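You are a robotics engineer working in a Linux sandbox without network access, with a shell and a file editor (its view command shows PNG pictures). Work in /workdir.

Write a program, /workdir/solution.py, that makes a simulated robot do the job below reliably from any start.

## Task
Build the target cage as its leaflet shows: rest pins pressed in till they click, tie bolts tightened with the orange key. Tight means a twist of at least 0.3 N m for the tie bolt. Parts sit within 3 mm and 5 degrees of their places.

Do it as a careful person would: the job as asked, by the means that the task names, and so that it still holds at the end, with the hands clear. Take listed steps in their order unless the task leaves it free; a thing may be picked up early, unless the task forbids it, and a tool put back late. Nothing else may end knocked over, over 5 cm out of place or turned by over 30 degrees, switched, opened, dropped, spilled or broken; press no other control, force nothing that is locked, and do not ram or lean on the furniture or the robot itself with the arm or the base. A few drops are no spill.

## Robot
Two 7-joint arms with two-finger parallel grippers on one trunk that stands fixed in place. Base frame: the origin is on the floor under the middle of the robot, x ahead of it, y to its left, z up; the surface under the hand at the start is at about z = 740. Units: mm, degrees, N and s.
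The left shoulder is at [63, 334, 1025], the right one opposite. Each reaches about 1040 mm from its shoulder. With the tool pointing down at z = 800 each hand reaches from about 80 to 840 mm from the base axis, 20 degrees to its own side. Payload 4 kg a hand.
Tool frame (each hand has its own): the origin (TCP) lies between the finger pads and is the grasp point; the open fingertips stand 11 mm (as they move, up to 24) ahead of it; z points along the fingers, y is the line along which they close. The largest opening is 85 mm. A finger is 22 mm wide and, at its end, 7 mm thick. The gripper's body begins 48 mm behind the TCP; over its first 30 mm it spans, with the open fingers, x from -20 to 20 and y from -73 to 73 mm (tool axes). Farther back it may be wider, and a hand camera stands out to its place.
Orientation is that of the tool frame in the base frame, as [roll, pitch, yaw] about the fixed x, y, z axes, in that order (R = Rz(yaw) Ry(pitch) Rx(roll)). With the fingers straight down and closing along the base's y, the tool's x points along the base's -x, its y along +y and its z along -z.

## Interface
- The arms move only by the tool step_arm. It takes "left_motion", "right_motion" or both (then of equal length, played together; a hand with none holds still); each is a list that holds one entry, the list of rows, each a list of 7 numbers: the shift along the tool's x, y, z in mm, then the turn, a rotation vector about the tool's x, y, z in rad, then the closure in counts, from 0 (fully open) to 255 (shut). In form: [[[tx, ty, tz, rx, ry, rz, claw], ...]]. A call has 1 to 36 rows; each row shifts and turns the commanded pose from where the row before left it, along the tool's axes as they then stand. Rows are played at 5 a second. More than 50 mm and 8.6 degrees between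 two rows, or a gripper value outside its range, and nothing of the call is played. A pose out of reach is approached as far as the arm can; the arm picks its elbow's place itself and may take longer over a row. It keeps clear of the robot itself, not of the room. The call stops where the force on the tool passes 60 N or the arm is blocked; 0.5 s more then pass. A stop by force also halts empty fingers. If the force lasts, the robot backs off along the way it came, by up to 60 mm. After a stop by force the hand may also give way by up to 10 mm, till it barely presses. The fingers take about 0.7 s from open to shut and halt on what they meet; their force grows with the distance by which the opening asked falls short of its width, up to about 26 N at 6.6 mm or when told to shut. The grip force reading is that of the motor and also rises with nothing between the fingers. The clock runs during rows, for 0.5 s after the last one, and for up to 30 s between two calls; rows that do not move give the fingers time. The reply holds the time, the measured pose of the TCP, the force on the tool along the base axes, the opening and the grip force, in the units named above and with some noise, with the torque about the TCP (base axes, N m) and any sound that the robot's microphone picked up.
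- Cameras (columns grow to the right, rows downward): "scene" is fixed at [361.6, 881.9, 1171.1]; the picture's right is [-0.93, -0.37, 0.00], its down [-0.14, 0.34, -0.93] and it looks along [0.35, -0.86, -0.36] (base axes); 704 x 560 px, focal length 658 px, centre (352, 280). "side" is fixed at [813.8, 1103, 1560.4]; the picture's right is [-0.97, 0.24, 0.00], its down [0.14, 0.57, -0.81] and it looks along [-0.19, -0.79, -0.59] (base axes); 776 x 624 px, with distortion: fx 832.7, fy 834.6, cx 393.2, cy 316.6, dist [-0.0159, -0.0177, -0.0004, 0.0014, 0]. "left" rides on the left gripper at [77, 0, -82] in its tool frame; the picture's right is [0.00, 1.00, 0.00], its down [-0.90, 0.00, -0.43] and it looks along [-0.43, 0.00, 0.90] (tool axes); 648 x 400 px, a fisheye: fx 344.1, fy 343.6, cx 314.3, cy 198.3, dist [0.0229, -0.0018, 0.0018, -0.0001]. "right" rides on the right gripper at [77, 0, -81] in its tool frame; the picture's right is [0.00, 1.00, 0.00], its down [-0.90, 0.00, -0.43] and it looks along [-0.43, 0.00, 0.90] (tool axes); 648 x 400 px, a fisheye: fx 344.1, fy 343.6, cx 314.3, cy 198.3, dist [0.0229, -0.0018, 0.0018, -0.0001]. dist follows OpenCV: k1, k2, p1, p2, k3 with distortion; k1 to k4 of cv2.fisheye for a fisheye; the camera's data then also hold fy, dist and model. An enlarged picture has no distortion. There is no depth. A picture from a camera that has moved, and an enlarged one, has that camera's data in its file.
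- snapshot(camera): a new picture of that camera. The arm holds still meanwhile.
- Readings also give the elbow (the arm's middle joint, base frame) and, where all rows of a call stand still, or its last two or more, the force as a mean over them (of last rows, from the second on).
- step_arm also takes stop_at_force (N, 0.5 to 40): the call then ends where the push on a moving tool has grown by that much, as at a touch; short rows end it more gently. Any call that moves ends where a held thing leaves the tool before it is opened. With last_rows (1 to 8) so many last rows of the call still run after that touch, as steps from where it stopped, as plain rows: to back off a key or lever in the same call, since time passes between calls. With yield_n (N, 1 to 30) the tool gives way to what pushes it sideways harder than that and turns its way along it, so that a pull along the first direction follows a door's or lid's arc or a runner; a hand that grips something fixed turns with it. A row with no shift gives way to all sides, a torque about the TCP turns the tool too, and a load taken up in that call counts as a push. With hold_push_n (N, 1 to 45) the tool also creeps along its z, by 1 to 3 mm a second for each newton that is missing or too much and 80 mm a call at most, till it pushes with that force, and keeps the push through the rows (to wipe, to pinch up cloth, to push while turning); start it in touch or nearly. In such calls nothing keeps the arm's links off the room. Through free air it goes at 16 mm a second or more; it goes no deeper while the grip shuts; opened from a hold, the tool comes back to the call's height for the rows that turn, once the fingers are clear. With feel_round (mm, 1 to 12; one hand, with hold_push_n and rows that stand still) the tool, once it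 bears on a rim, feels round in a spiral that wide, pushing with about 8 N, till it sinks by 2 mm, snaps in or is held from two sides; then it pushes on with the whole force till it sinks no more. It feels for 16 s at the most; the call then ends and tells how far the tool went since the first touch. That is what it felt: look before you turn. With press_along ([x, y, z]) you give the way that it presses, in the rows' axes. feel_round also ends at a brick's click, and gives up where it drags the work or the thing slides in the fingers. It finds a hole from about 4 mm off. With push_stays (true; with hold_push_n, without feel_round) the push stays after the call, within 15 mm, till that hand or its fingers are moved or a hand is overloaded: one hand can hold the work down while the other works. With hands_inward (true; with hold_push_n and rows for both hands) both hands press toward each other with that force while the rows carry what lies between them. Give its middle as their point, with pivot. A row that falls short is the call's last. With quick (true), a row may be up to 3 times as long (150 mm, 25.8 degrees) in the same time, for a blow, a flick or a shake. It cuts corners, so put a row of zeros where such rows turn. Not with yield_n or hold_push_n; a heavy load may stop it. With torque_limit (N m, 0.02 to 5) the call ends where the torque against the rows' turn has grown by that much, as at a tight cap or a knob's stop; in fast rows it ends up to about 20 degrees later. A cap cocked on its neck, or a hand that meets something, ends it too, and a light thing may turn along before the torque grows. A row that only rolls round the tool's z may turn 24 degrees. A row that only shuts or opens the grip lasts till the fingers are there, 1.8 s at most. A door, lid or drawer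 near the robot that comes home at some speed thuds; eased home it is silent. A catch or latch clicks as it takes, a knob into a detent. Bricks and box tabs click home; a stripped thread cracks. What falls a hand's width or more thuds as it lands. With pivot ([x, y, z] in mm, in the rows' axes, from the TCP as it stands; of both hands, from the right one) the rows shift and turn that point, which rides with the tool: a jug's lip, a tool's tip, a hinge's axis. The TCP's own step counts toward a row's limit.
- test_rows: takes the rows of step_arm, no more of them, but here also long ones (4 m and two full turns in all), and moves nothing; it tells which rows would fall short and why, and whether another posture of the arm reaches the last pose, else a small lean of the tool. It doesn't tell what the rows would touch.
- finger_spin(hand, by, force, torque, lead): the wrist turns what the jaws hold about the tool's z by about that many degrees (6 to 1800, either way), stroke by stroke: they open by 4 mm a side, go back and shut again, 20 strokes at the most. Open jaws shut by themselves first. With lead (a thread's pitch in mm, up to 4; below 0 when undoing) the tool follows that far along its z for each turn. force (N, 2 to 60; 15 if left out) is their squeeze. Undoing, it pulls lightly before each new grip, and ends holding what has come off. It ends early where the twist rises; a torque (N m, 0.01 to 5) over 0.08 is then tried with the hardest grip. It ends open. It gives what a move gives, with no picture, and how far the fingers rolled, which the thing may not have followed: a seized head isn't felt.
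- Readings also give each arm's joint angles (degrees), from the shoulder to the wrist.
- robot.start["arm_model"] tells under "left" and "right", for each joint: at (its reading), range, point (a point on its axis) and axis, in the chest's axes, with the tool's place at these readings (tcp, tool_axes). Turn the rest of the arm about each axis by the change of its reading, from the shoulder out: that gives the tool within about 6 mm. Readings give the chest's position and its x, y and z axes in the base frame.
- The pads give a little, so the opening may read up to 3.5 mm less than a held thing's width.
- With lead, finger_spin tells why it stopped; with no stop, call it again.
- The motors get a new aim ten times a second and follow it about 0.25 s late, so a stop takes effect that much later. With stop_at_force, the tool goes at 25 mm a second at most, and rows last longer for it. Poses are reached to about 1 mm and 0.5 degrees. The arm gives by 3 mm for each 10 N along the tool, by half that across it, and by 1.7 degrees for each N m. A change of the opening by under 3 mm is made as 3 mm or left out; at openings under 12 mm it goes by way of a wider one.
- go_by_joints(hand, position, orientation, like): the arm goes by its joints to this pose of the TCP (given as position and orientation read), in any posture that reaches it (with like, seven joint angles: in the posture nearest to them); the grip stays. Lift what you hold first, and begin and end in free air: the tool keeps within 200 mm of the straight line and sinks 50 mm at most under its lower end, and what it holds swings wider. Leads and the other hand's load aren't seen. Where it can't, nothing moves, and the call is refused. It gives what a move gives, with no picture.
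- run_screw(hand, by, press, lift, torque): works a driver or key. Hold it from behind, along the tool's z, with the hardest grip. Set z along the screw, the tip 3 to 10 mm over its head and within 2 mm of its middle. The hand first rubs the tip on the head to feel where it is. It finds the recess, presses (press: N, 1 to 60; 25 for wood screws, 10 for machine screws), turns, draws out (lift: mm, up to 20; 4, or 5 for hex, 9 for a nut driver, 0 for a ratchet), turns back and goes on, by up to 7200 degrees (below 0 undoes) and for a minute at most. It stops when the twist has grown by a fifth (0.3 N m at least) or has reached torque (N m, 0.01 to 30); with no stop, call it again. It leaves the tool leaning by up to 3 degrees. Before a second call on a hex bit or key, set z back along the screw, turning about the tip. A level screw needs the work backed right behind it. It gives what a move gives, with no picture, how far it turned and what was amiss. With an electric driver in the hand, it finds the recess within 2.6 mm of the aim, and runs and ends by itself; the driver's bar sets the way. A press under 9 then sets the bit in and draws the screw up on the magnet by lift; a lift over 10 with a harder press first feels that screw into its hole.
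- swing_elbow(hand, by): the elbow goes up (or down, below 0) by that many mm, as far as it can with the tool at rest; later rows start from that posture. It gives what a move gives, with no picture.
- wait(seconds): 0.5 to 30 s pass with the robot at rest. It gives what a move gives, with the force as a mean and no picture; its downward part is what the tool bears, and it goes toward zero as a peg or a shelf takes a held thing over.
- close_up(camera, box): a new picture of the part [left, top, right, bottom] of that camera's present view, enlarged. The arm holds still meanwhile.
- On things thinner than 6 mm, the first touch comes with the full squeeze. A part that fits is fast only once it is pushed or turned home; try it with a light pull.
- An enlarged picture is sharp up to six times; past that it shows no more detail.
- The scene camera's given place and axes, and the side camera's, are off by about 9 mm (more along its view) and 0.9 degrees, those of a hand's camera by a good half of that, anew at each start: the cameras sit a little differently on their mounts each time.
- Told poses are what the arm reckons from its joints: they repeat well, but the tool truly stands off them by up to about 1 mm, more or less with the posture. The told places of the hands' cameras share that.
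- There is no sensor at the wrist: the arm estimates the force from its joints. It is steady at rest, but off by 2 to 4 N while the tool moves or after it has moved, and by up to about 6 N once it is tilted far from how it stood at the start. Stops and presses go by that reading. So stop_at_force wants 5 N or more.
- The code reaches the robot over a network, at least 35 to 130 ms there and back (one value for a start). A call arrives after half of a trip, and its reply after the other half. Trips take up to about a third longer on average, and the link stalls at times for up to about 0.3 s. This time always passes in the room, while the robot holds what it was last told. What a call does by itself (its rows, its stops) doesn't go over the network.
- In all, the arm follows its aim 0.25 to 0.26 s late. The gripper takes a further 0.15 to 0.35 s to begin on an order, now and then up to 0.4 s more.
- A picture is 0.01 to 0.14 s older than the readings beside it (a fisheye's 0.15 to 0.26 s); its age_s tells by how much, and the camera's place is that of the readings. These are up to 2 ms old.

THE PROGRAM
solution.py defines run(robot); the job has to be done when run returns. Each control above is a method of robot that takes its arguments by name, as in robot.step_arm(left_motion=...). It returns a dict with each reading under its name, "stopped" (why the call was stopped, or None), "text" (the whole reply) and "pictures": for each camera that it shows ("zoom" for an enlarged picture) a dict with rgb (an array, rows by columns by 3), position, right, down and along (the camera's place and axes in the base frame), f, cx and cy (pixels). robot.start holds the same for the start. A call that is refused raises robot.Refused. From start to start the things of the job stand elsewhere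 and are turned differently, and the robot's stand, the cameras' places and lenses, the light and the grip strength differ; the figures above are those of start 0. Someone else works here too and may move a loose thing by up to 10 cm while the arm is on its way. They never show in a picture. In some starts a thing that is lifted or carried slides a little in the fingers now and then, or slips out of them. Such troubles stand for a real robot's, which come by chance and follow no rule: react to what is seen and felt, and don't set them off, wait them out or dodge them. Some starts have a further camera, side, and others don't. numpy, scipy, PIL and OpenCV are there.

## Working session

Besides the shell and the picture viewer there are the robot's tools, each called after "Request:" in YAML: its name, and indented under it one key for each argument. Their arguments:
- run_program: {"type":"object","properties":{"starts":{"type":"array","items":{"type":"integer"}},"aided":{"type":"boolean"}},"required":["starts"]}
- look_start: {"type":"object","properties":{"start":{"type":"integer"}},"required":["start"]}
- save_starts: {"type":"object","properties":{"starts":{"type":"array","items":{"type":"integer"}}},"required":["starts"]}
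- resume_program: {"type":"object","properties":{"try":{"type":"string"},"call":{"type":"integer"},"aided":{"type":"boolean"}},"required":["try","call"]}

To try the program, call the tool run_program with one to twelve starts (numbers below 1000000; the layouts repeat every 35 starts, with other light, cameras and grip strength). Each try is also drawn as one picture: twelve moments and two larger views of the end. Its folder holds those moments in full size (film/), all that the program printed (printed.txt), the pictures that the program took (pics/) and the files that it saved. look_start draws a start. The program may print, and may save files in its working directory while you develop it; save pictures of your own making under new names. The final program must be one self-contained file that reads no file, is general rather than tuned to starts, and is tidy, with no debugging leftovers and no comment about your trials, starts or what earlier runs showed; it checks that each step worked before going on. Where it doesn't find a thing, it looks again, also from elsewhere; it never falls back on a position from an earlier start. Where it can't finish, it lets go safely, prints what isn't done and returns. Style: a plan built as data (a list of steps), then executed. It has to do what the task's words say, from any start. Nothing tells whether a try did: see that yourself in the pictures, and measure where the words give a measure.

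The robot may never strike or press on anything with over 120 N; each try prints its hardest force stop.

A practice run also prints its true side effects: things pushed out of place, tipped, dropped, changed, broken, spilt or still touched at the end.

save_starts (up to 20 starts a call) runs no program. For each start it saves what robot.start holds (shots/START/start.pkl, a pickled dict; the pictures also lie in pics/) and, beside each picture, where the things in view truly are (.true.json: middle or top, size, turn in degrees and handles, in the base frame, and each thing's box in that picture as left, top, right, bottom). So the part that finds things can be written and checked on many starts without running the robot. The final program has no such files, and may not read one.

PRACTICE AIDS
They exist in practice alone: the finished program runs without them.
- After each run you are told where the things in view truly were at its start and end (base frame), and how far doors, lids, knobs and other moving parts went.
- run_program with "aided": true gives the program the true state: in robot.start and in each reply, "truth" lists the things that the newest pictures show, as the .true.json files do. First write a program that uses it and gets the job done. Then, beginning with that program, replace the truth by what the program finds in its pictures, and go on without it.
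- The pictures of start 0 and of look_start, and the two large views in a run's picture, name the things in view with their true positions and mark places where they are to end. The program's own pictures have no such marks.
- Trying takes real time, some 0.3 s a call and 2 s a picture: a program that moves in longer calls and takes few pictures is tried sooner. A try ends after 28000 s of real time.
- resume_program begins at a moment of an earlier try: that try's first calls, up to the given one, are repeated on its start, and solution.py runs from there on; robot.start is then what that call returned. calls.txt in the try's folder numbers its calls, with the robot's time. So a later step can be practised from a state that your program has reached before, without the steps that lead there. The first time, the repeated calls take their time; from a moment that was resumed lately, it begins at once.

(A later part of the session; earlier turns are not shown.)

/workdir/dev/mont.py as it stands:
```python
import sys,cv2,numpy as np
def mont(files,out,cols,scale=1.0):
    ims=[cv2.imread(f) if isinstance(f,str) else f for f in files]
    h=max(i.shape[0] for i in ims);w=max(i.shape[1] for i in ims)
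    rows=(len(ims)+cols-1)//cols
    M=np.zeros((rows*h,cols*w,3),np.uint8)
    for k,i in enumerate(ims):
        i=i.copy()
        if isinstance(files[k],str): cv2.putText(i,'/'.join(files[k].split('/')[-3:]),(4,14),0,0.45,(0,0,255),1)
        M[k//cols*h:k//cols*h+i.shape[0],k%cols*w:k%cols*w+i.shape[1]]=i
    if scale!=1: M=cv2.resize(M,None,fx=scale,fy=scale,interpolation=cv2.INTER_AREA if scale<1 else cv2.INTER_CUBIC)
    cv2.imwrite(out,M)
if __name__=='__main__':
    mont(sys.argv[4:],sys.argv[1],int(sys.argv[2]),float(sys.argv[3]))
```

```bash
cd /workdir; R=$(ls -d runs/* | tail -1); grep ^go $R/printed.txt; python3 - <<E
import cv2,sys
sys.path.insert(0,'dev')
from mont import mont
mont([cv2.imread('$R/leafz%d.png'%i)[::-1,::-1] for i in (5,4,2,1,3,0)],'v/m1.png',3)
E
python3 dev/mont.py v/m2.png 3 1 $R/p{1,2,3,4,5}.png $R/s3.png;  python3 dev/mont.py v/m3.png 3 0.9 $R/r{1,2,3,4,5}.png $R/s1.png
```

```text
go left [ 640  130 1050] -> [639.8, 130.4, 1049.7] [179.8, 49.9, -179.8] [2.8, 1.7, 1.3] 85.3 None t 2.2 [] 1.5
go left [560 300 900] -> [560.8, 299.6, 899.4] [-179.9, 10.1, 179.6] [1.0, 1.1, 2.2] 85.3 None t 5.1 [] 1.2
go left [ 480  400 1050] -> [480.8, 400.3, 1049.3] [180.0, 0.1, -179.8] [1.8, 0.2, 0.8] 85.3 None t 7.6 [] 1.0
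go right [430 -90 900] -> [429.9, -90.0, 900.3] [180.0, 29.7, 179.7] [-0.6, 1.1, -0.8] 85.3 None t 9.7 [] 1.3
go right [640 -90 980] -> [639.3, -89.1, 981.9] [179.7, 0.2, -179.5] [-0.9, -0.3, -1.2] 85.3 None t 12.6 [] 1.7
```

View /workdir/v/m1.png

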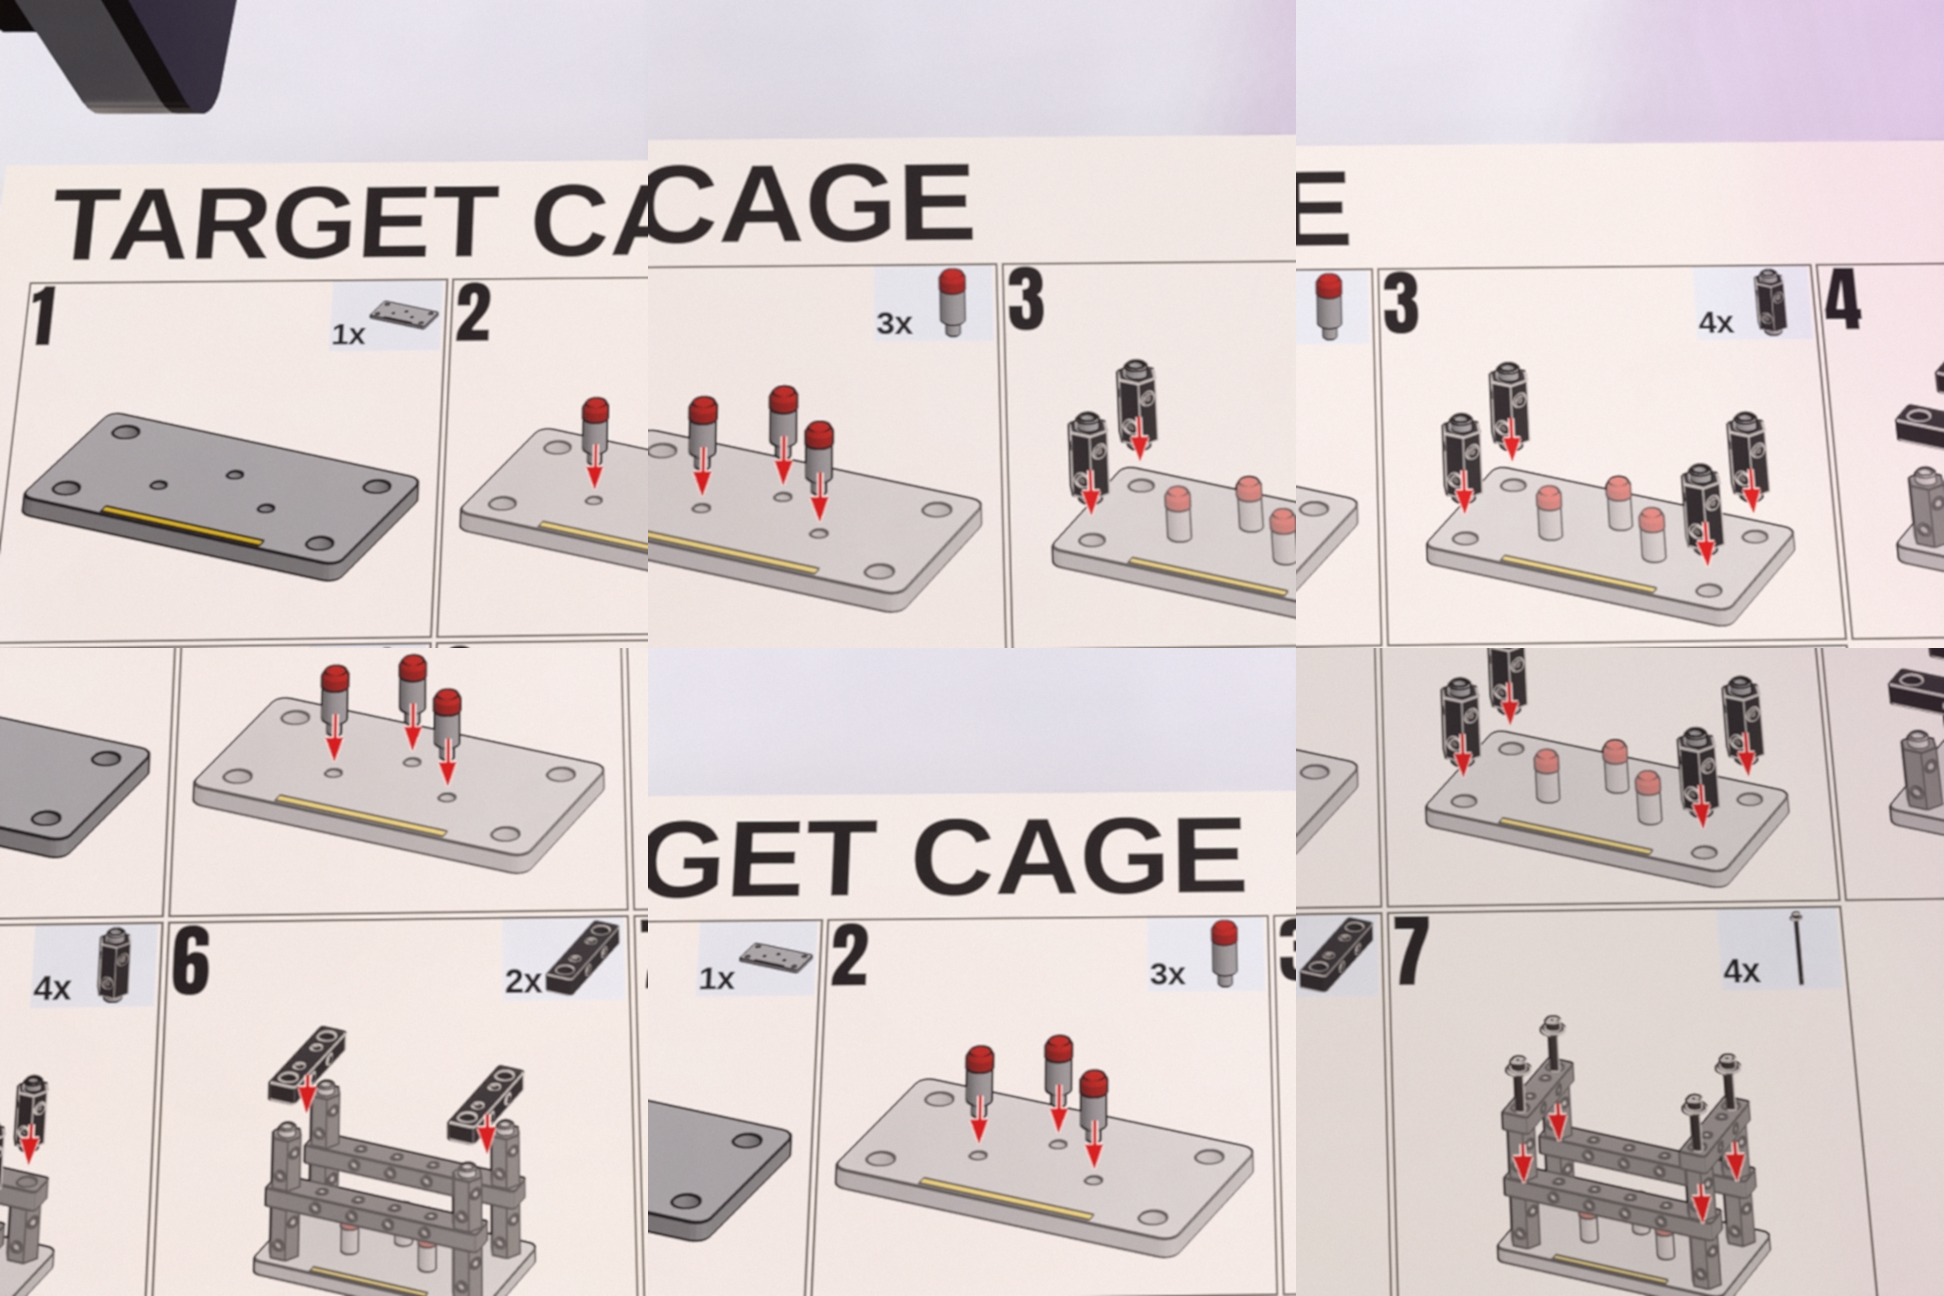

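View /workdir/v/m2.png

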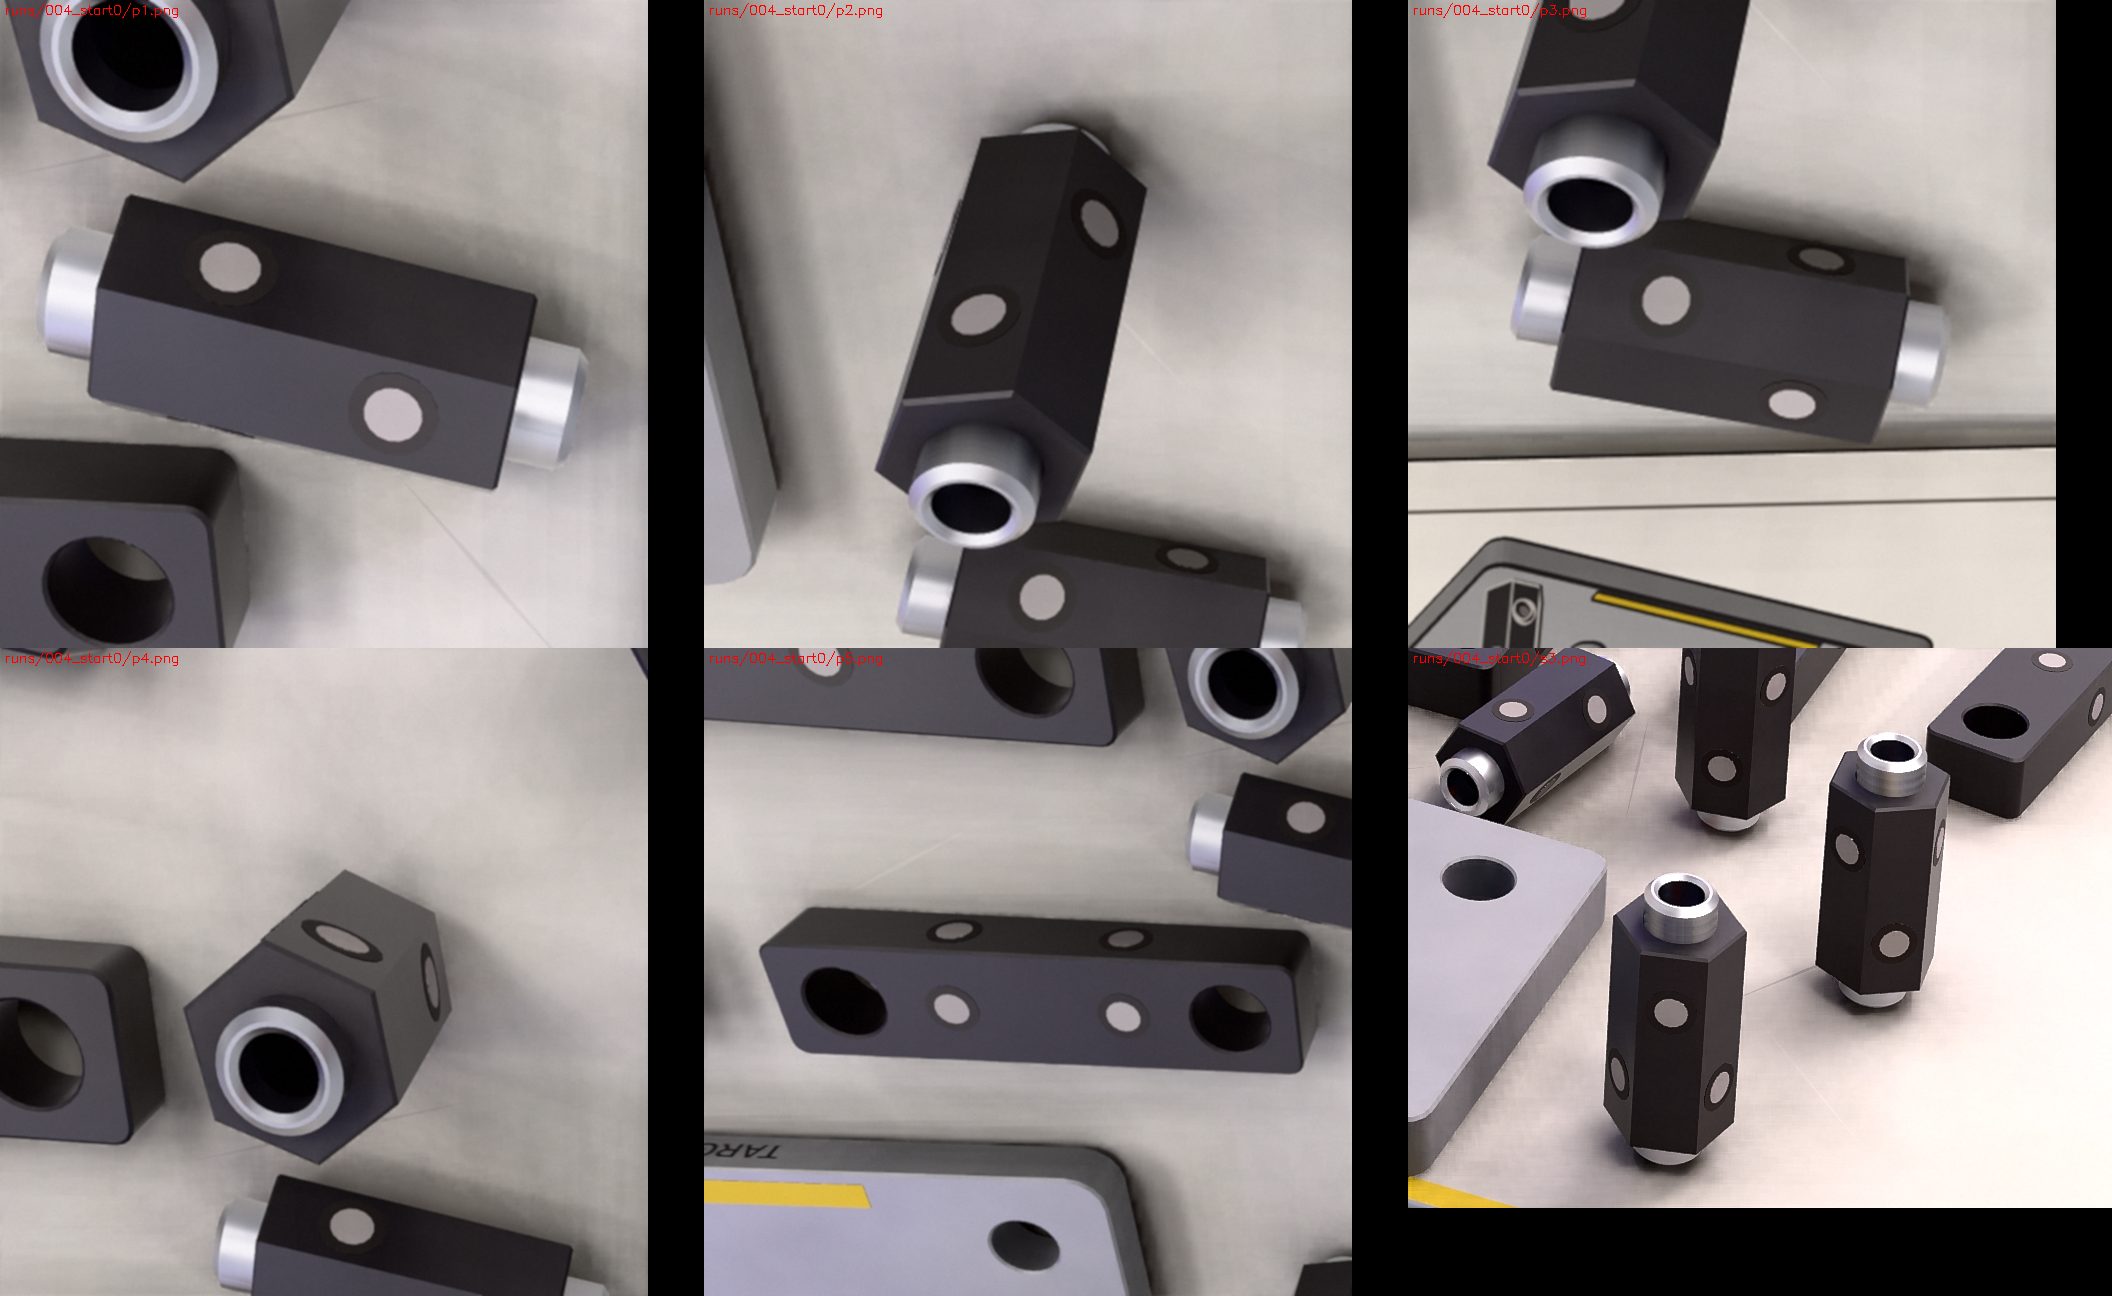

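View /workdir/v/m3.png

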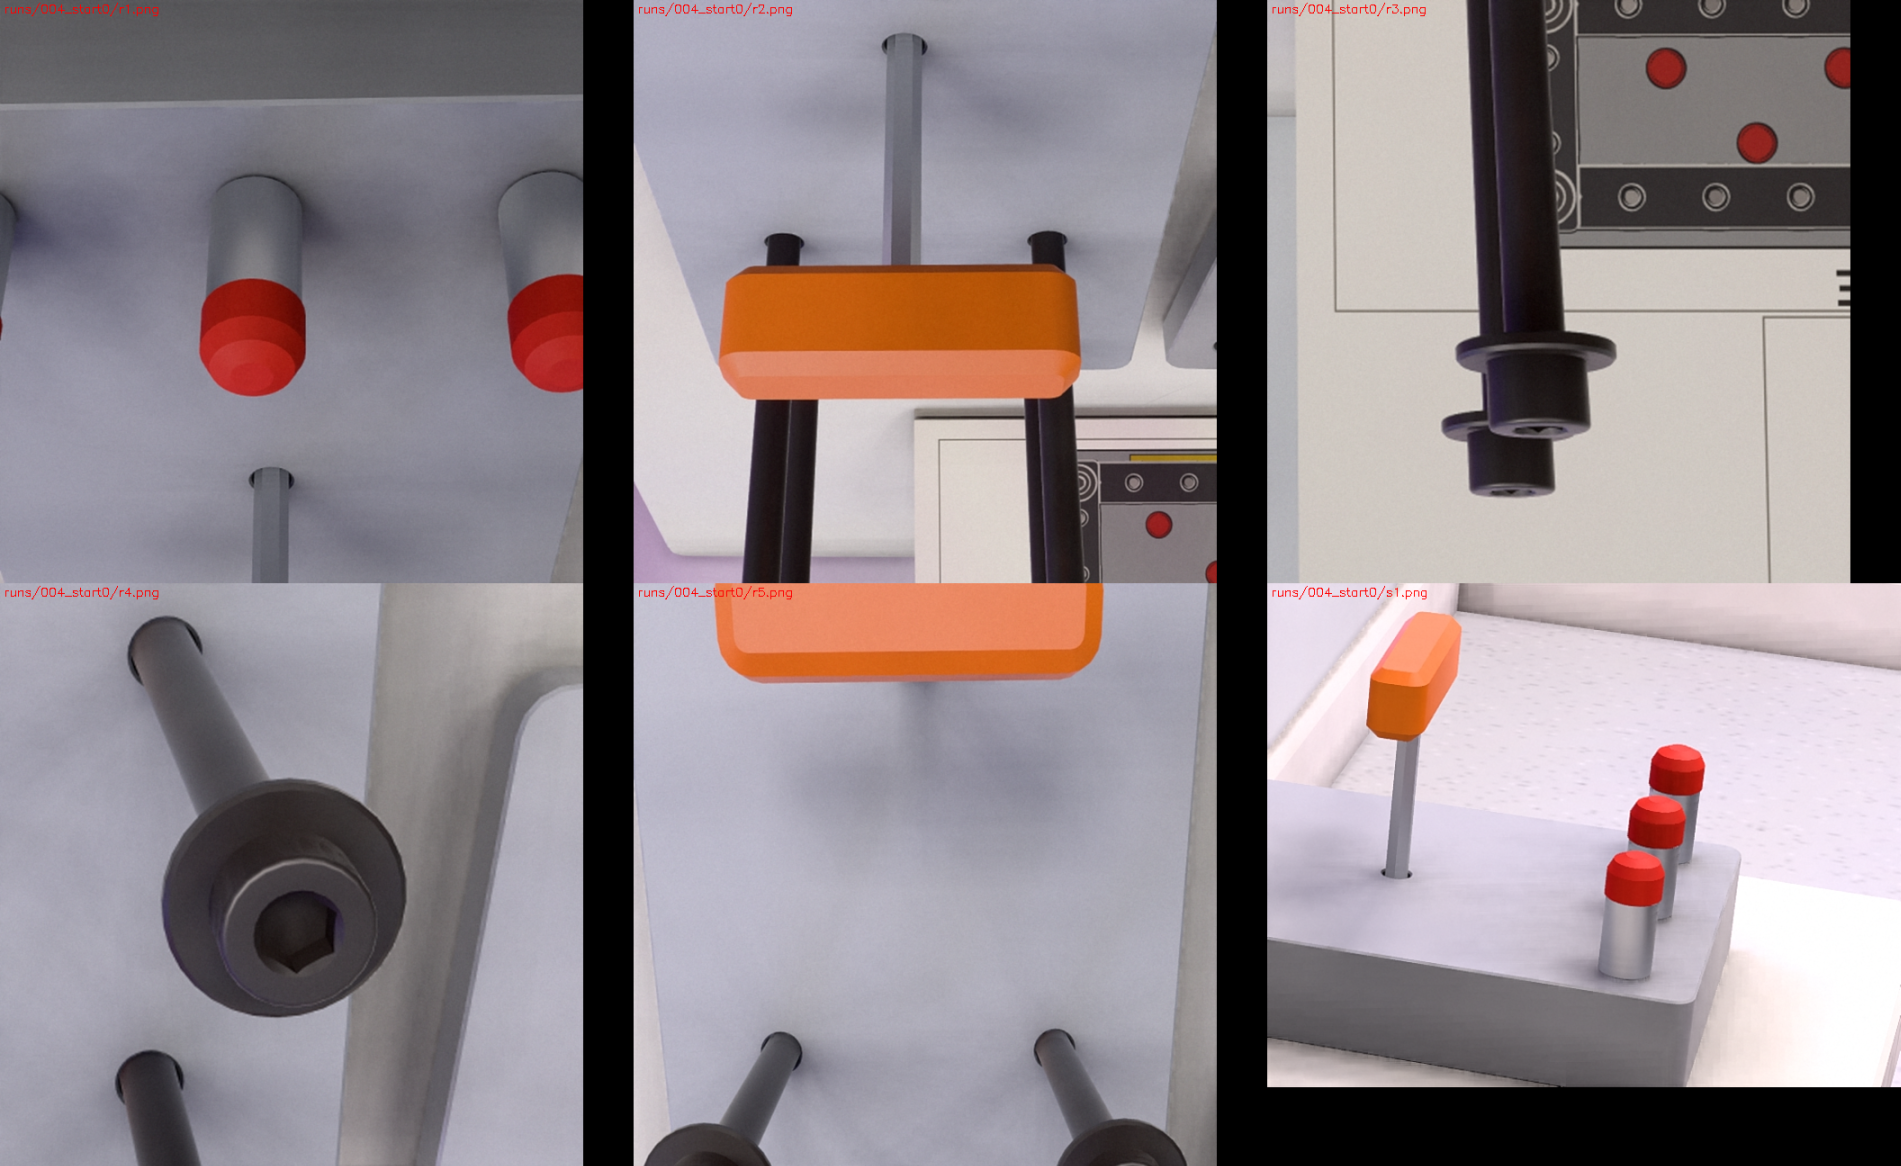

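```bash
cd /workdir; cat > dev/lib0.py <<'E'
import numpy as np, cv2, pickle, time
from scipy.spatial.transform import Rotation as Rot
def rpy(o): return Rot.from_euler('xyz',o,degrees=True).as_matrix()
def down(yaw,tilt=0):
    return Rot.from_euler('z',yaw,degrees=True).as_matrix()@Rot.from_euler('y',-tilt,degrees=True).as_matrix()@np.diag([-1.,1,-1])
CAM=np.array([77,0,-82.])
class A:
    def __init__(s,robot):
        s.r=robot; s.last=robot.start; s.claw={'left':0,'right':0}; s.n=0; s.yt={'left':(0,0),'right':(0,0)}
    def pose(s,h): return np.array(s.last[h+'_position'],float),rpy(s.last[h+'_orientation'])
    def go(s,h,p,yaw,tilt,step=45,ang=8,claw=None,hold=1,**kw):
        p0,R0=s.pose(h); p=np.array(p,float); y0,t0=s.yt[h]
        if claw is not None: s.claw[h]=claw
        n=max(1,int(np.ceil(max(np.linalg.norm(p-p0)/step,np.hypot(yaw-y0,tilt-t0)/ang))))
        rows=[];pk,Rk=p0,R0
        for k in range(1,n+1):
            u=k/n; pn=p0+(p-p0)*u; Rn=down(y0+(yaw-y0)*u,t0+(tilt-t0)*u)
            rows.append([*map(float,Rk.T@(pn-pk)),*map(float,Rot.from_matrix(Rk.T@Rn).as_rotvec()),s.claw[h]]); pk,Rk=pn,Rn
        rows+=[[0,0,0,0,0,0,s.claw[h]]]*hold
        for i in range(0,len(rows),36):
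            t=time.time()
            s.last=s.r.step_arm(**{h+'_motion':[rows[i:i+36]]},**kw)
            L=s.last
            print('go',h,np.round(p,1),yaw,tilt,'->',L[h+'_position'],L[h+'_orientation'],'F',L[h+'_force'],L[h+'_torque'],L[h+'_grip_width'],L['stopped'],'t',L['t'],'q',L[h+'_joint angles'],L[h+'_elbow'],round(time.time()-t,1))
            if s.last['stopped']: break
        s.yt[h]=(yaw,tilt)
        return s.last
    def save(s,name,r,cam):
        pic=dict(r['pictures'][cam]); pic['read']={k:v for k,v in r.items() if k not in('pictures','text')}
        pickle.dump(pic,open(name+'.pkl','wb')); cv2.imwrite(name+'.png',pic['rgb'][...,::-1])
    def snap(s,cam,name):
        r=s.r.snapshot(camera=cam); s.save(name,r,cam); return r
    def zoom(s,cam,box,name):
        t=time.time()
        r=s.r.close_up(camera=cam,box=box); s.save(name,r,'zoom'); print(name,box,round(time.time()-t,1))
        return r
    def look(s,h,P,dist,yaw,tilt,size,name,up=8):
        R=down(yaw,tilt); a=np.radians(25.5-up); d=R@np.array([-np.sin(a),0,np.cos(a)])
        s.go(h,np.array(P)-dist*d-R@CAM,yaw,tilt)
        return zoomat(s,h,P,344*size/2/dist,name)
def proj(pic,P):
    P=np.atleast_2d(np.array(P,float))-pic['position']
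    x,y,z=P@pic['right'],P@pic['down'],P@pic['along']
    if pic.get('model')=='fisheye':
        r=np.hypot(x,y)+1e-9; th=np.arctan2(r,z); k=pic['dist']
        d=th*(1+k[0]*th**2+k[1]*th**4+k[2]*th**6+k[3]*th**8)
        return np.stack([pic['cx']+pic['f']*d*x/r,pic['cy']+pic['fy']*d*y/r],-1)
    return np.stack([pic['cx']+pic['f']*x/z,pic['cy']+pic.get('fy',pic['f'])*y/z],-1)
def zoomat(a,h,P,half,name):
    p,R=a.pose(h); m=a.r.start['pictures'][h]
    p0=np.array(a.r.start[h+'_position']);R0=rpy(a.r.start[h+'_orientation'])
    D=R@R0.T
    c=dict(m); c['position']=p+D@(m['position']-p0)
    for k in('right','down','along'): c[k]=D@m[k]
    u,v=proj(c,P)[0]; half=min(half,200)
    u=np.clip(u,half,648-half);v=np.clip(v,half,400-half)
    return a.zoom(h,[int(u-half),int(v-half),int(u+half),int(v+half)],name)
E
cat dev/lib0.py > solution.py; cat >> solution.py <<'E'
def run(robot):
    a=A(robot)
    T=robot.start['truth']; T=T['things'] if isinstance(T,dict) else T
    P=[t for t in T if 'plate' in t['name']][0]['centre']; P=[P[0],P[1],754]
    a.go('right',[350,-420,1050],0,0)
    for i,(d,y,t) in enumerate([(330,0,0),(330,-40,0),(300,-90,0),(300,-140,-15),(300,-180,-25),(240,-180,-25),(300,-180,-50),(300,-220,-35),(300,-120,-35),(300,-40,20)]):
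        a.look('left',P,d,y,t,250,'cl%d'%i)
    a.go('left',[450,300,1050],-90,0)
    for k in range(4):
        r=robot.step_arm(left_motion=[[[0,0,0,0,0,0,0]]]); print('zero',r['left_position'],r['left_orientation'],r['left_force'],r['left_torque'])
    for k in range(8):
        r=robot.step_arm(left_motion=[[[0,.3,0,0,0,0,0]]]); print('y.3',r['left_position'],r['left_orientation'],r['left_force'],r['left_torque'])
    for k in range(4):
        r=robot.step_arm(left_motion=[[[0,-.3,0,0,0,0,0]]]); print('y-.3',r['left_position'],r['left_orientation'],r['left_force'],r['left_torque'])
    a.last=r
    print(robot.test_rows(left_motion=[[[0,400,0,0,0,0,0],[0,400,0,0,0,0,0],[0,0,0,0,0,3,0]]]))
    print(robot.test_rows(left_motion=[[[0,40,0,0,0,0,0]]]))
    a.go('left',[350,420,1050],-90,0)
    for i,(d,y,t) in enumerate([(330,0,0),(330,40,0),(300,90,0),(300,140,-15),(300,180,-25),(240,180,-25),(300,180,-50),(300,220,-35),(300,120,-35),(300,40,20)]):
        a.look('right',P,d,y,t,250,'cr%d'%i)
E
```

```text
(no output)
```

Request:
run_program:
  starts: [0,7,8]
  aided: true

```text
start 0: the program crashed; ended at 52 s after 46 calls; force stops 0; side effects: none; picture: runs/005_start0/film.png
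truly, at the start (base frame, mm): cage base plate middle [682.0, 91.0, 747.0], turned -93.0 degrees; hexagon post middle [519.0, 254.0, 770.0], turned 64.0 degrees; hexagon post middle [672.0, 238.0, 770.0], turned -144.0 degrees; hexagon post middle [497.0, 368.0, 770.0], turned 132.0 degrees; hexagon post middle [565.0, 256.0, 751.0], turned -15.0 degrees; hexagon post middle [754.0, 235.0, 751.0], turned 163.0 degrees; hexagon post middle [473.0, 304.0, 770.0], turned 91.0 degrees; hexagon post middle [884.0, 370.0, 770.0], turned -4.0 degrees; hexagon post middle [811.0, 442.0, 770.0], turned -180.0 degrees; long cage bar middle [451.0, 137.0, 748.0], turned -102.0 degrees; short cage bar middle [583.0, 69.0, 748.0], turned -96.0 degrees; long cage bar middle [522.0, 128.0, 748.0], turned -95.0 degrees; short cage bar middle [591.0, 193.0, 748.0], turned -94.0 degrees; tie bolt middle [616.0, -59.0, 814.0], turned -89.0 degrees; tie bolt middle [618.0, -123.0, 814.0], turned -89.0 degrees; tie bolt middle [676.0, -57.0, 814.0], turned -89.0 degrees
truly, at the end (base frame, mm): cage base plate middle [682.0, 91.0, 747.0], turned -93.0 degrees; hexagon post middle [519.0, 254.0, 770.0], turned 64.0 degrees; hexagon post middle [672.0, 238.0, 770.0], turned -144.0 degrees; hexagon post middle [497.0, 368.0, 770.0], turned 132.0 degrees; hexagon post middle [565.0, 256.0, 751.0], turned -15.0 degrees; hexagon post middle [754.0, 235.0, 751.0], turned 163.0 degrees; hexagon post middle [473.0, 304.0, 770.0], turned 91.0 degrees; hexagon post middle [884.0, 370.0, 770.0], turned -4.0 degrees; hexagon post middle [811.0, 442.0, 770.0], turned -180.0 degrees; long cage bar middle [451.0, 137.0, 748.0], turned -102.0 degrees; short cage bar middle [583.0, 69.0, 748.0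], turned -96.0 degrees; long cage bar middle [522.0, 128.0, 748.0], turned -95.0 degrees; short cage bar middle [591.0, 193.0, 748.0], turned -94.0 degrees; tie bolt middle [616.0, -59.0, 814.0], turned -89.0 degrees; tie bolt middle [618.0, -123.0, 814.0], turned -89.0 degrees; tie bolt middle [676.0, -57.0, 814.0], turned -89.0 degrees
'foot_top_z': [740.0, 756.0]}, {'name': 'short cage bar', 'centre': [583.0, 69.0, 748.0], 'size': [98.0, 24.0, 16.0], 'yaw': -96.0, 'tilt': 0, 'foot_top_z': [740.0, 756.0]}, {'name': 'long cage bar', 'centre': [522.0, 128.0, 748.0], 'size': [186.0, 24.0, 16.0], 'yaw': -95.0, 'tilt': 0, 'foot_top_z': [740.0, 756.0]}, {'name': 'short cage bar', 'centre': [591.0, 193.0, 748.0], 'size': [98.0, 24.0, 16.0], 'yaw': -94.0, 'tilt': 0, 'foot_top_z': [740.0, 756.0]}, {'name': 'tie bolt', 'centre': [616.0, -59.0, 814.0], 'size': [21.0, 21.0, 141.0], 'yaw': -89.0, 'tilt': 0, 'foot_top_z': [744.0, 885.0]}, {'name': 'tie bolt', 'centre': [618.0, -123.0, 814.0], 'size': [21.0, 21.0, 141.0], 'yaw': -89.0, 'tilt': 0, 'foot_top_z': [744.0, 885.0]}, {'name': 'tie bolt', 'centre': [676.0, -57.0, 814.0], 'size': [21.0, 21.0, 141.0], 'yaw': -89.0, 'tilt': 0, 'foot_top_z': [744.0, 885.0]}], 'pictures': {}}
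go left [ 350.  420. 1050.] -90 0 -> [350.3, 419.5, 1050.5] [179.8, -0.1, 90.2] F [1.4, -0.6, 1.1] [0.12, 0.19, 0.09] 85.3 None t 47.1 q [57.8, 31.5, 113.5, 107.4, -28.8, 86.6, -29.3] [192.2, 146.9, 1380.0] 1.1
go right [659.8  91.  986.7] 0 0 -> [630.7, 44.3, 991.2] [179.8, 0.2, -180.0] F [0.0, -0.7, 0.4] [0.09, -0.02, -0.07] 85.3 None t 51.0 q [32.9, 68.2, -44.5, 1.6, 44.0, 110.4, 145.9] [390.1, -125.1, 1185.9] 2.7
cr0 [229, 46, 490, 307] 1.6
go right [665.   76.7 986.7] 40 0 -> [631.6, 45.4, 991.4] [179.8, 0.6, -178.0] F [0.4, 0.4, -1.6] [-0.02, -0.02, -0.02] 85.3 None t 52.0 q [32.3, 67.5, -44.6, 3.8, 43.7, 109.2, 146.9] [391.0, -128.9, 1190.0] 1.2
cr1 [227, 45, 487, 306] 1.4
Traceback (most recent call last):
  File "solution.py", line 77, in run
    a.look('right',P,d,y,t,250,'cr%d'%i)
    ~~~~~~^^^^^^^^^^^^^^^^^^^^^^^^^^^^^^
  File "solution.py", line 39, in look
    s.go(h,np.array(P)-dist*d-R@CAM,yaw,tilt)
    ~~~~^^^^^^^^^^^^^^^^^^^^^^^^^^^^^^^^^^^^^
  File "solution.py", line 22, in go
    s.last=s.r.step_arm(**{h+'_motion':[rows[i:i+36]]},**kw)
           ~~~~~~~~~~~~^^^^^^^^^^^^^^^^^^^^^^^^^^^^^^^^^^^^^
Refused: row 1 steps farther than a row can; nothing moved

start 7: the program crashed; ended at 8 s after 8 calls; force stops 0; side effects: none; picture: runs/005_start7/film.png
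truly, at the start (base frame, mm): cage base plate middle [567.0, -38.0, 747.0], turned -89.0 degrees; hexagon post middle [406.0, 222.0, 770.0], turned 4.0 degrees; hexagon post middle [637.0, 97.0, 770.0], turned -26.0 degrees; hexagon post middle [391.0, 104.0, 770.0], turned -167.0 degrees; hexagon post middle [332.0, 162.0, 770.0], turned 140.0 degrees; hexagon post middle [548.0, 241.0, 770.0], turned -174.0 degrees; hexagon post middle [451.0, 250.0, 770.0], turned -85.0 degrees; hexagon post middle [392.0, 176.0, 770.0], turned 146.0 degrees; hexagon post middle [688.0, 236.0, 770.0], turned -65.0 degrees; long cage bar middle [359.0, -24.0, 748.0], turned -99.0 degrees; short cage bar middle [476.0, -98.0, 748.0], turned -90.0 degrees; long cage bar middle [429.0, -30.0, 748.0], turned -86.0 degrees; short cage bar middle [481.0, 39.0, 748.0], turned -91.0 degrees; tie bolt middle [533.0, -195.0, 814.0], turned -86.0 degrees; tie bolt middle [537.0, -259.0, 814.0], turned -86.0 degrees; tie bolt middle [593.0, -192.0, 814.0], turned -86.0 degrees
truly, at the end (base frame, mm): cage base plate middle [567.0, -38.0, 747.0], turned -89.0 degrees; hexagon post middle [406.0, 222.0, 770.0], turned 4.0 degrees; hexagon post middle [637.0, 97.0, 770.0], turned -26.0 degrees; hexagon post middle [391.0, 104.0, 770.0], turned -167.0 degrees; hexagon post middle [332.0, 162.0, 770.0], turned 140.0 degrees; hexagon post middle [548.0, 241.0, 770.0], turned -174.0 degrees; hexagon post middle [451.0, 250.0, 770.0], turned -85.0 degrees; hexagon post middle [392.0, 176.0, 770.0], turned 146.0 degrees; hexagon post middle [688.0, 236.0, 770.0], turned -65.0 degrees; long cage bar middle [359.0, -24.0, 748.0], turned -99.0 degrees; short cage bar middle [476.0, -98.0,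 748.0], turned -90.0 degrees; long cage bar middle [429.0, -30.0, 748.0], turned -86.0 degrees; short cage bar middle [481.0, 39.0, 748.0], turned -91.0 degrees; tie bolt middle [533.0, -195.0, 814.0], turned -86.0 degrees; tie bolt middle [537.0, -259.0, 814.0], turned -86.0 degrees; tie bolt middle [593.0, -192.0, 814.0], turned -86.0 degrees
go right [ 350. -420. 1050.] 0 0 -> [350.0, -419.6, 1050.4] [179.9, 0.1, 180.0] F [0.5, 0.5, 0.8] [0.08, 0.16, -0.02] 85.2 None t 2.1 q [-91.8, 18.1, -92.6, 104.2, 18.4, 77.2, 174.9] [44.1, -454.2, 1427.0] 1.4
go left [544.8 -38.  986.7] 0 0 -> [545.0, -37.3, 986.3] [180.0, 0.0, 180.0] F [0.8, 0.0, 1.5] [0.17, -0.06, 0.0] 85.2 None t 4.4 q [24.6, 48.3, -33.6, 49.8, 24.4, 87.4, 130.3] [345.9, 206.1, 1306.9] 1.4
cl0 [182, 19, 443, 280] 1.6
go left [550.  -23.7 986.7] -40 0 -> [550.2, -23.5, 987.1] [-179.9, 0.0, 140.3] F [0.2, -1.3, -0.4] [0.08, -0.24, 0.03] 85.2 None t 6.2 q [20.5, 49.4, -41.4, 50.7, 30.1, 88.5, 168.4] [359.0, 226.0, 1302.0] 1.1
cl1 [183, 19, 444, 280] 1.5
go left [567.  -24.8 958.1] -90 0 -> [558.2, -24.0, 973.4] [179.9, 0.1, 117.2] F [0.7, -1.5, 1.0] [0.22, -0.09, 0.08] 85.2 None t 8.3 q [14.1, 71.5, -102.2, 50.4, 83.0, 110.9, 175.1] [447.8, 245.9, 1164.8] 1.5
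cl2 [171, 4, 458, 291] 1.4
Traceback (most recent call last):
  File "solution.py", line 64, in run
    a.look('left',P,d,y,t,250,'cl%d'%i)
    ~~~~~~^^^^^^^^^^^^^^^^^^^^^^^^^^^^^
  File "solution.py", line 39, in look
    s.go(h,np.array(P)-dist*d-R@CAM,yaw,tilt)
    ~~~~^^^^^^^^^^^^^^^^^^^^^^^^^^^^^^^^^^^^^
  File "solution.py", line 22, in go
    s.last=s.r.step_arm(**{h+'_motion':[rows[i:i+36]]},**kw)
           ~~~~~~~~~~~~^^^^^^^^^^^^^^^^^^^^^^^^^^^^^^^^^^^^^
Refused: row 1 steps farther than a row can; nothing moved

start 8: the program crashed; ended at 7 s after 6 calls; force stops 0; side effects: none; picture: runs/005_start8/film.png
truly, at the start (base frame, mm): cage base plate middle [701.0, -18.0, 747.0], turned -87.0 degrees; hexagon post middle [544.0, 297.0, 770.0], turned -48.0 degrees; hexagon post middle [492.0, 64.0, 770.0], turned 43.0 degrees; hexagon post middle [649.0, 290.0, 770.0], turned -23.0 degrees; hexagon post middle [464.0, 281.0, 770.0], turned 84.0 degrees; hexagon post middle [807.0, 279.0, 770.0], turned 73.0 degrees; hexagon post middle [709.0, 300.0, 770.0], turned 178.0 degrees; hexagon post middle [698.0, 138.0, 770.0], turned -71.0 degrees; hexagon post middle [753.0, 135.0, 770.0], turned -118.0 degrees; long cage bar middle [428.0, -8.0, 748.0], turned 99.0 degrees; short cage bar middle [441.0, -202.0, 748.0], turned -104.0 degrees; long cage bar middle [585.0, 19.0, 748.0], turned -104.0 degrees; short cage bar middle [444.0, 163.0, 748.0], turned -43.0 degrees; tie bolt middle [669.0, -165.0, 814.0], turned -90.0 degrees; tie bolt middle [670.0, -229.0, 814.0], turned -90.0 degrees; tie bolt middle [729.0, -165.0, 814.0], turned -90.0 degrees
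truly, at the end (base frame, mm): cage base plate middle [701.0, -18.0, 747.0], turned -87.0 degrees; hexagon post middle [544.0, 297.0, 770.0], turned -48.0 degrees; hexagon post middle [492.0, 64.0, 770.0], turned 43.0 degrees; hexagon post middle [649.0, 290.0, 770.0], turned -23.0 degrees; hexagon post middle [464.0, 281.0, 770.0], turned 84.0 degrees; hexagon post middle [807.0, 279.0, 770.0], turned 73.0 degrees; hexagon post middle [709.0, 300.0, 770.0], turned 178.0 degrees; hexagon post middle [698.0, 138.0, 770.0], turned -71.0 degrees; hexagon post middle [753.0, 135.0, 770.0], turned -118.0 degrees; long cage bar middle [428.0, -8.0, 748.0], turned 99.0 degrees; short cage bar middle [441.0, -202.0, 748.0], turned -104.0 degrees; long cage bar middle [585.0, 19.0, 748.0], turned -104.0 degrees; short cage bar middle [444.0, 163.0, 748.0], turned -43.0 degrees; tie bolt middle [669.0, -165.0, 814.0], turned -90.0 degrees; tie bolt middle [670.0, -229.0, 814.0], turned -90.0 degrees; tie bolt middle [729.0, -165.0, 814.0], turned -90.0 degrees
go right [ 350. -420. 1050.] 0 0 -> [350.2, -420.0, 1050.4] [180.0, 0.1, 180.0] F [-0.9, 0.5, -0.6] [-0.04, 0.02, 0.07] 85.2 None t 3.3 q [-91.4, 19.2, -93.5, 104.2, 19.6, 77.6, 173.4] [44.0, -462.0, 1423.9] 2.1
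go left [678.8 -18.  986.7] 0 0 -> [659.3, 7.5, 995.1] [180.0, 0.2, 179.9] F [-2.0, 0.4, -1.3] [0.08, -0.21, 0.07] 85.2 None t 6.2 q [28.1, 67.9, -39.0, 1.2, 38.8, 111.1, 151.2] [405.8, 153.0, 1187.0] 2.0
cl0 [159, 36, 419, 296] 1.9
go left [684.   -3.7 986.7] -40 0 -> [660.8, 7.1, 993.9] [-179.9, 0.3, 176.0] F [-1.4, -0.1, -1.4] [-0.02, -0.11, 0.01] 85.2 None t 7.2 q [28.0, 68.0, -39.0, 1.2, 38.7, 110.8, 155.2] [405.9, 153.0, 1186.1] 1.1
cl1 [162, 36, 423, 296] 1.1
Traceback (most recent call last):
  File "solution.py", line 64, in run
    a.look('left',P,d,y,t,250,'cl%d'%i)
    ~~~~~~^^^^^^^^^^^^^^^^^^^^^^^^^^^^^
  File "solution.py", line 39, in look
    s.go(h,np.array(P)-dist*d-R@CAM,yaw,tilt)
    ~~~~^^^^^^^^^^^^^^^^^^^^^^^^^^^^^^^^^^^^^
  File "solution.py", line 22, in go
    s.last=s.r.step_arm(**{h+'_motion':[rows[i:i+36]]},**kw)
           ~~~~~~~~~~~~^^^^^^^^^^^^^^^^^^^^^^^^^^^^^^^^^^^^^
Refused: row 1 steps farther than a row can; nothing moved
```

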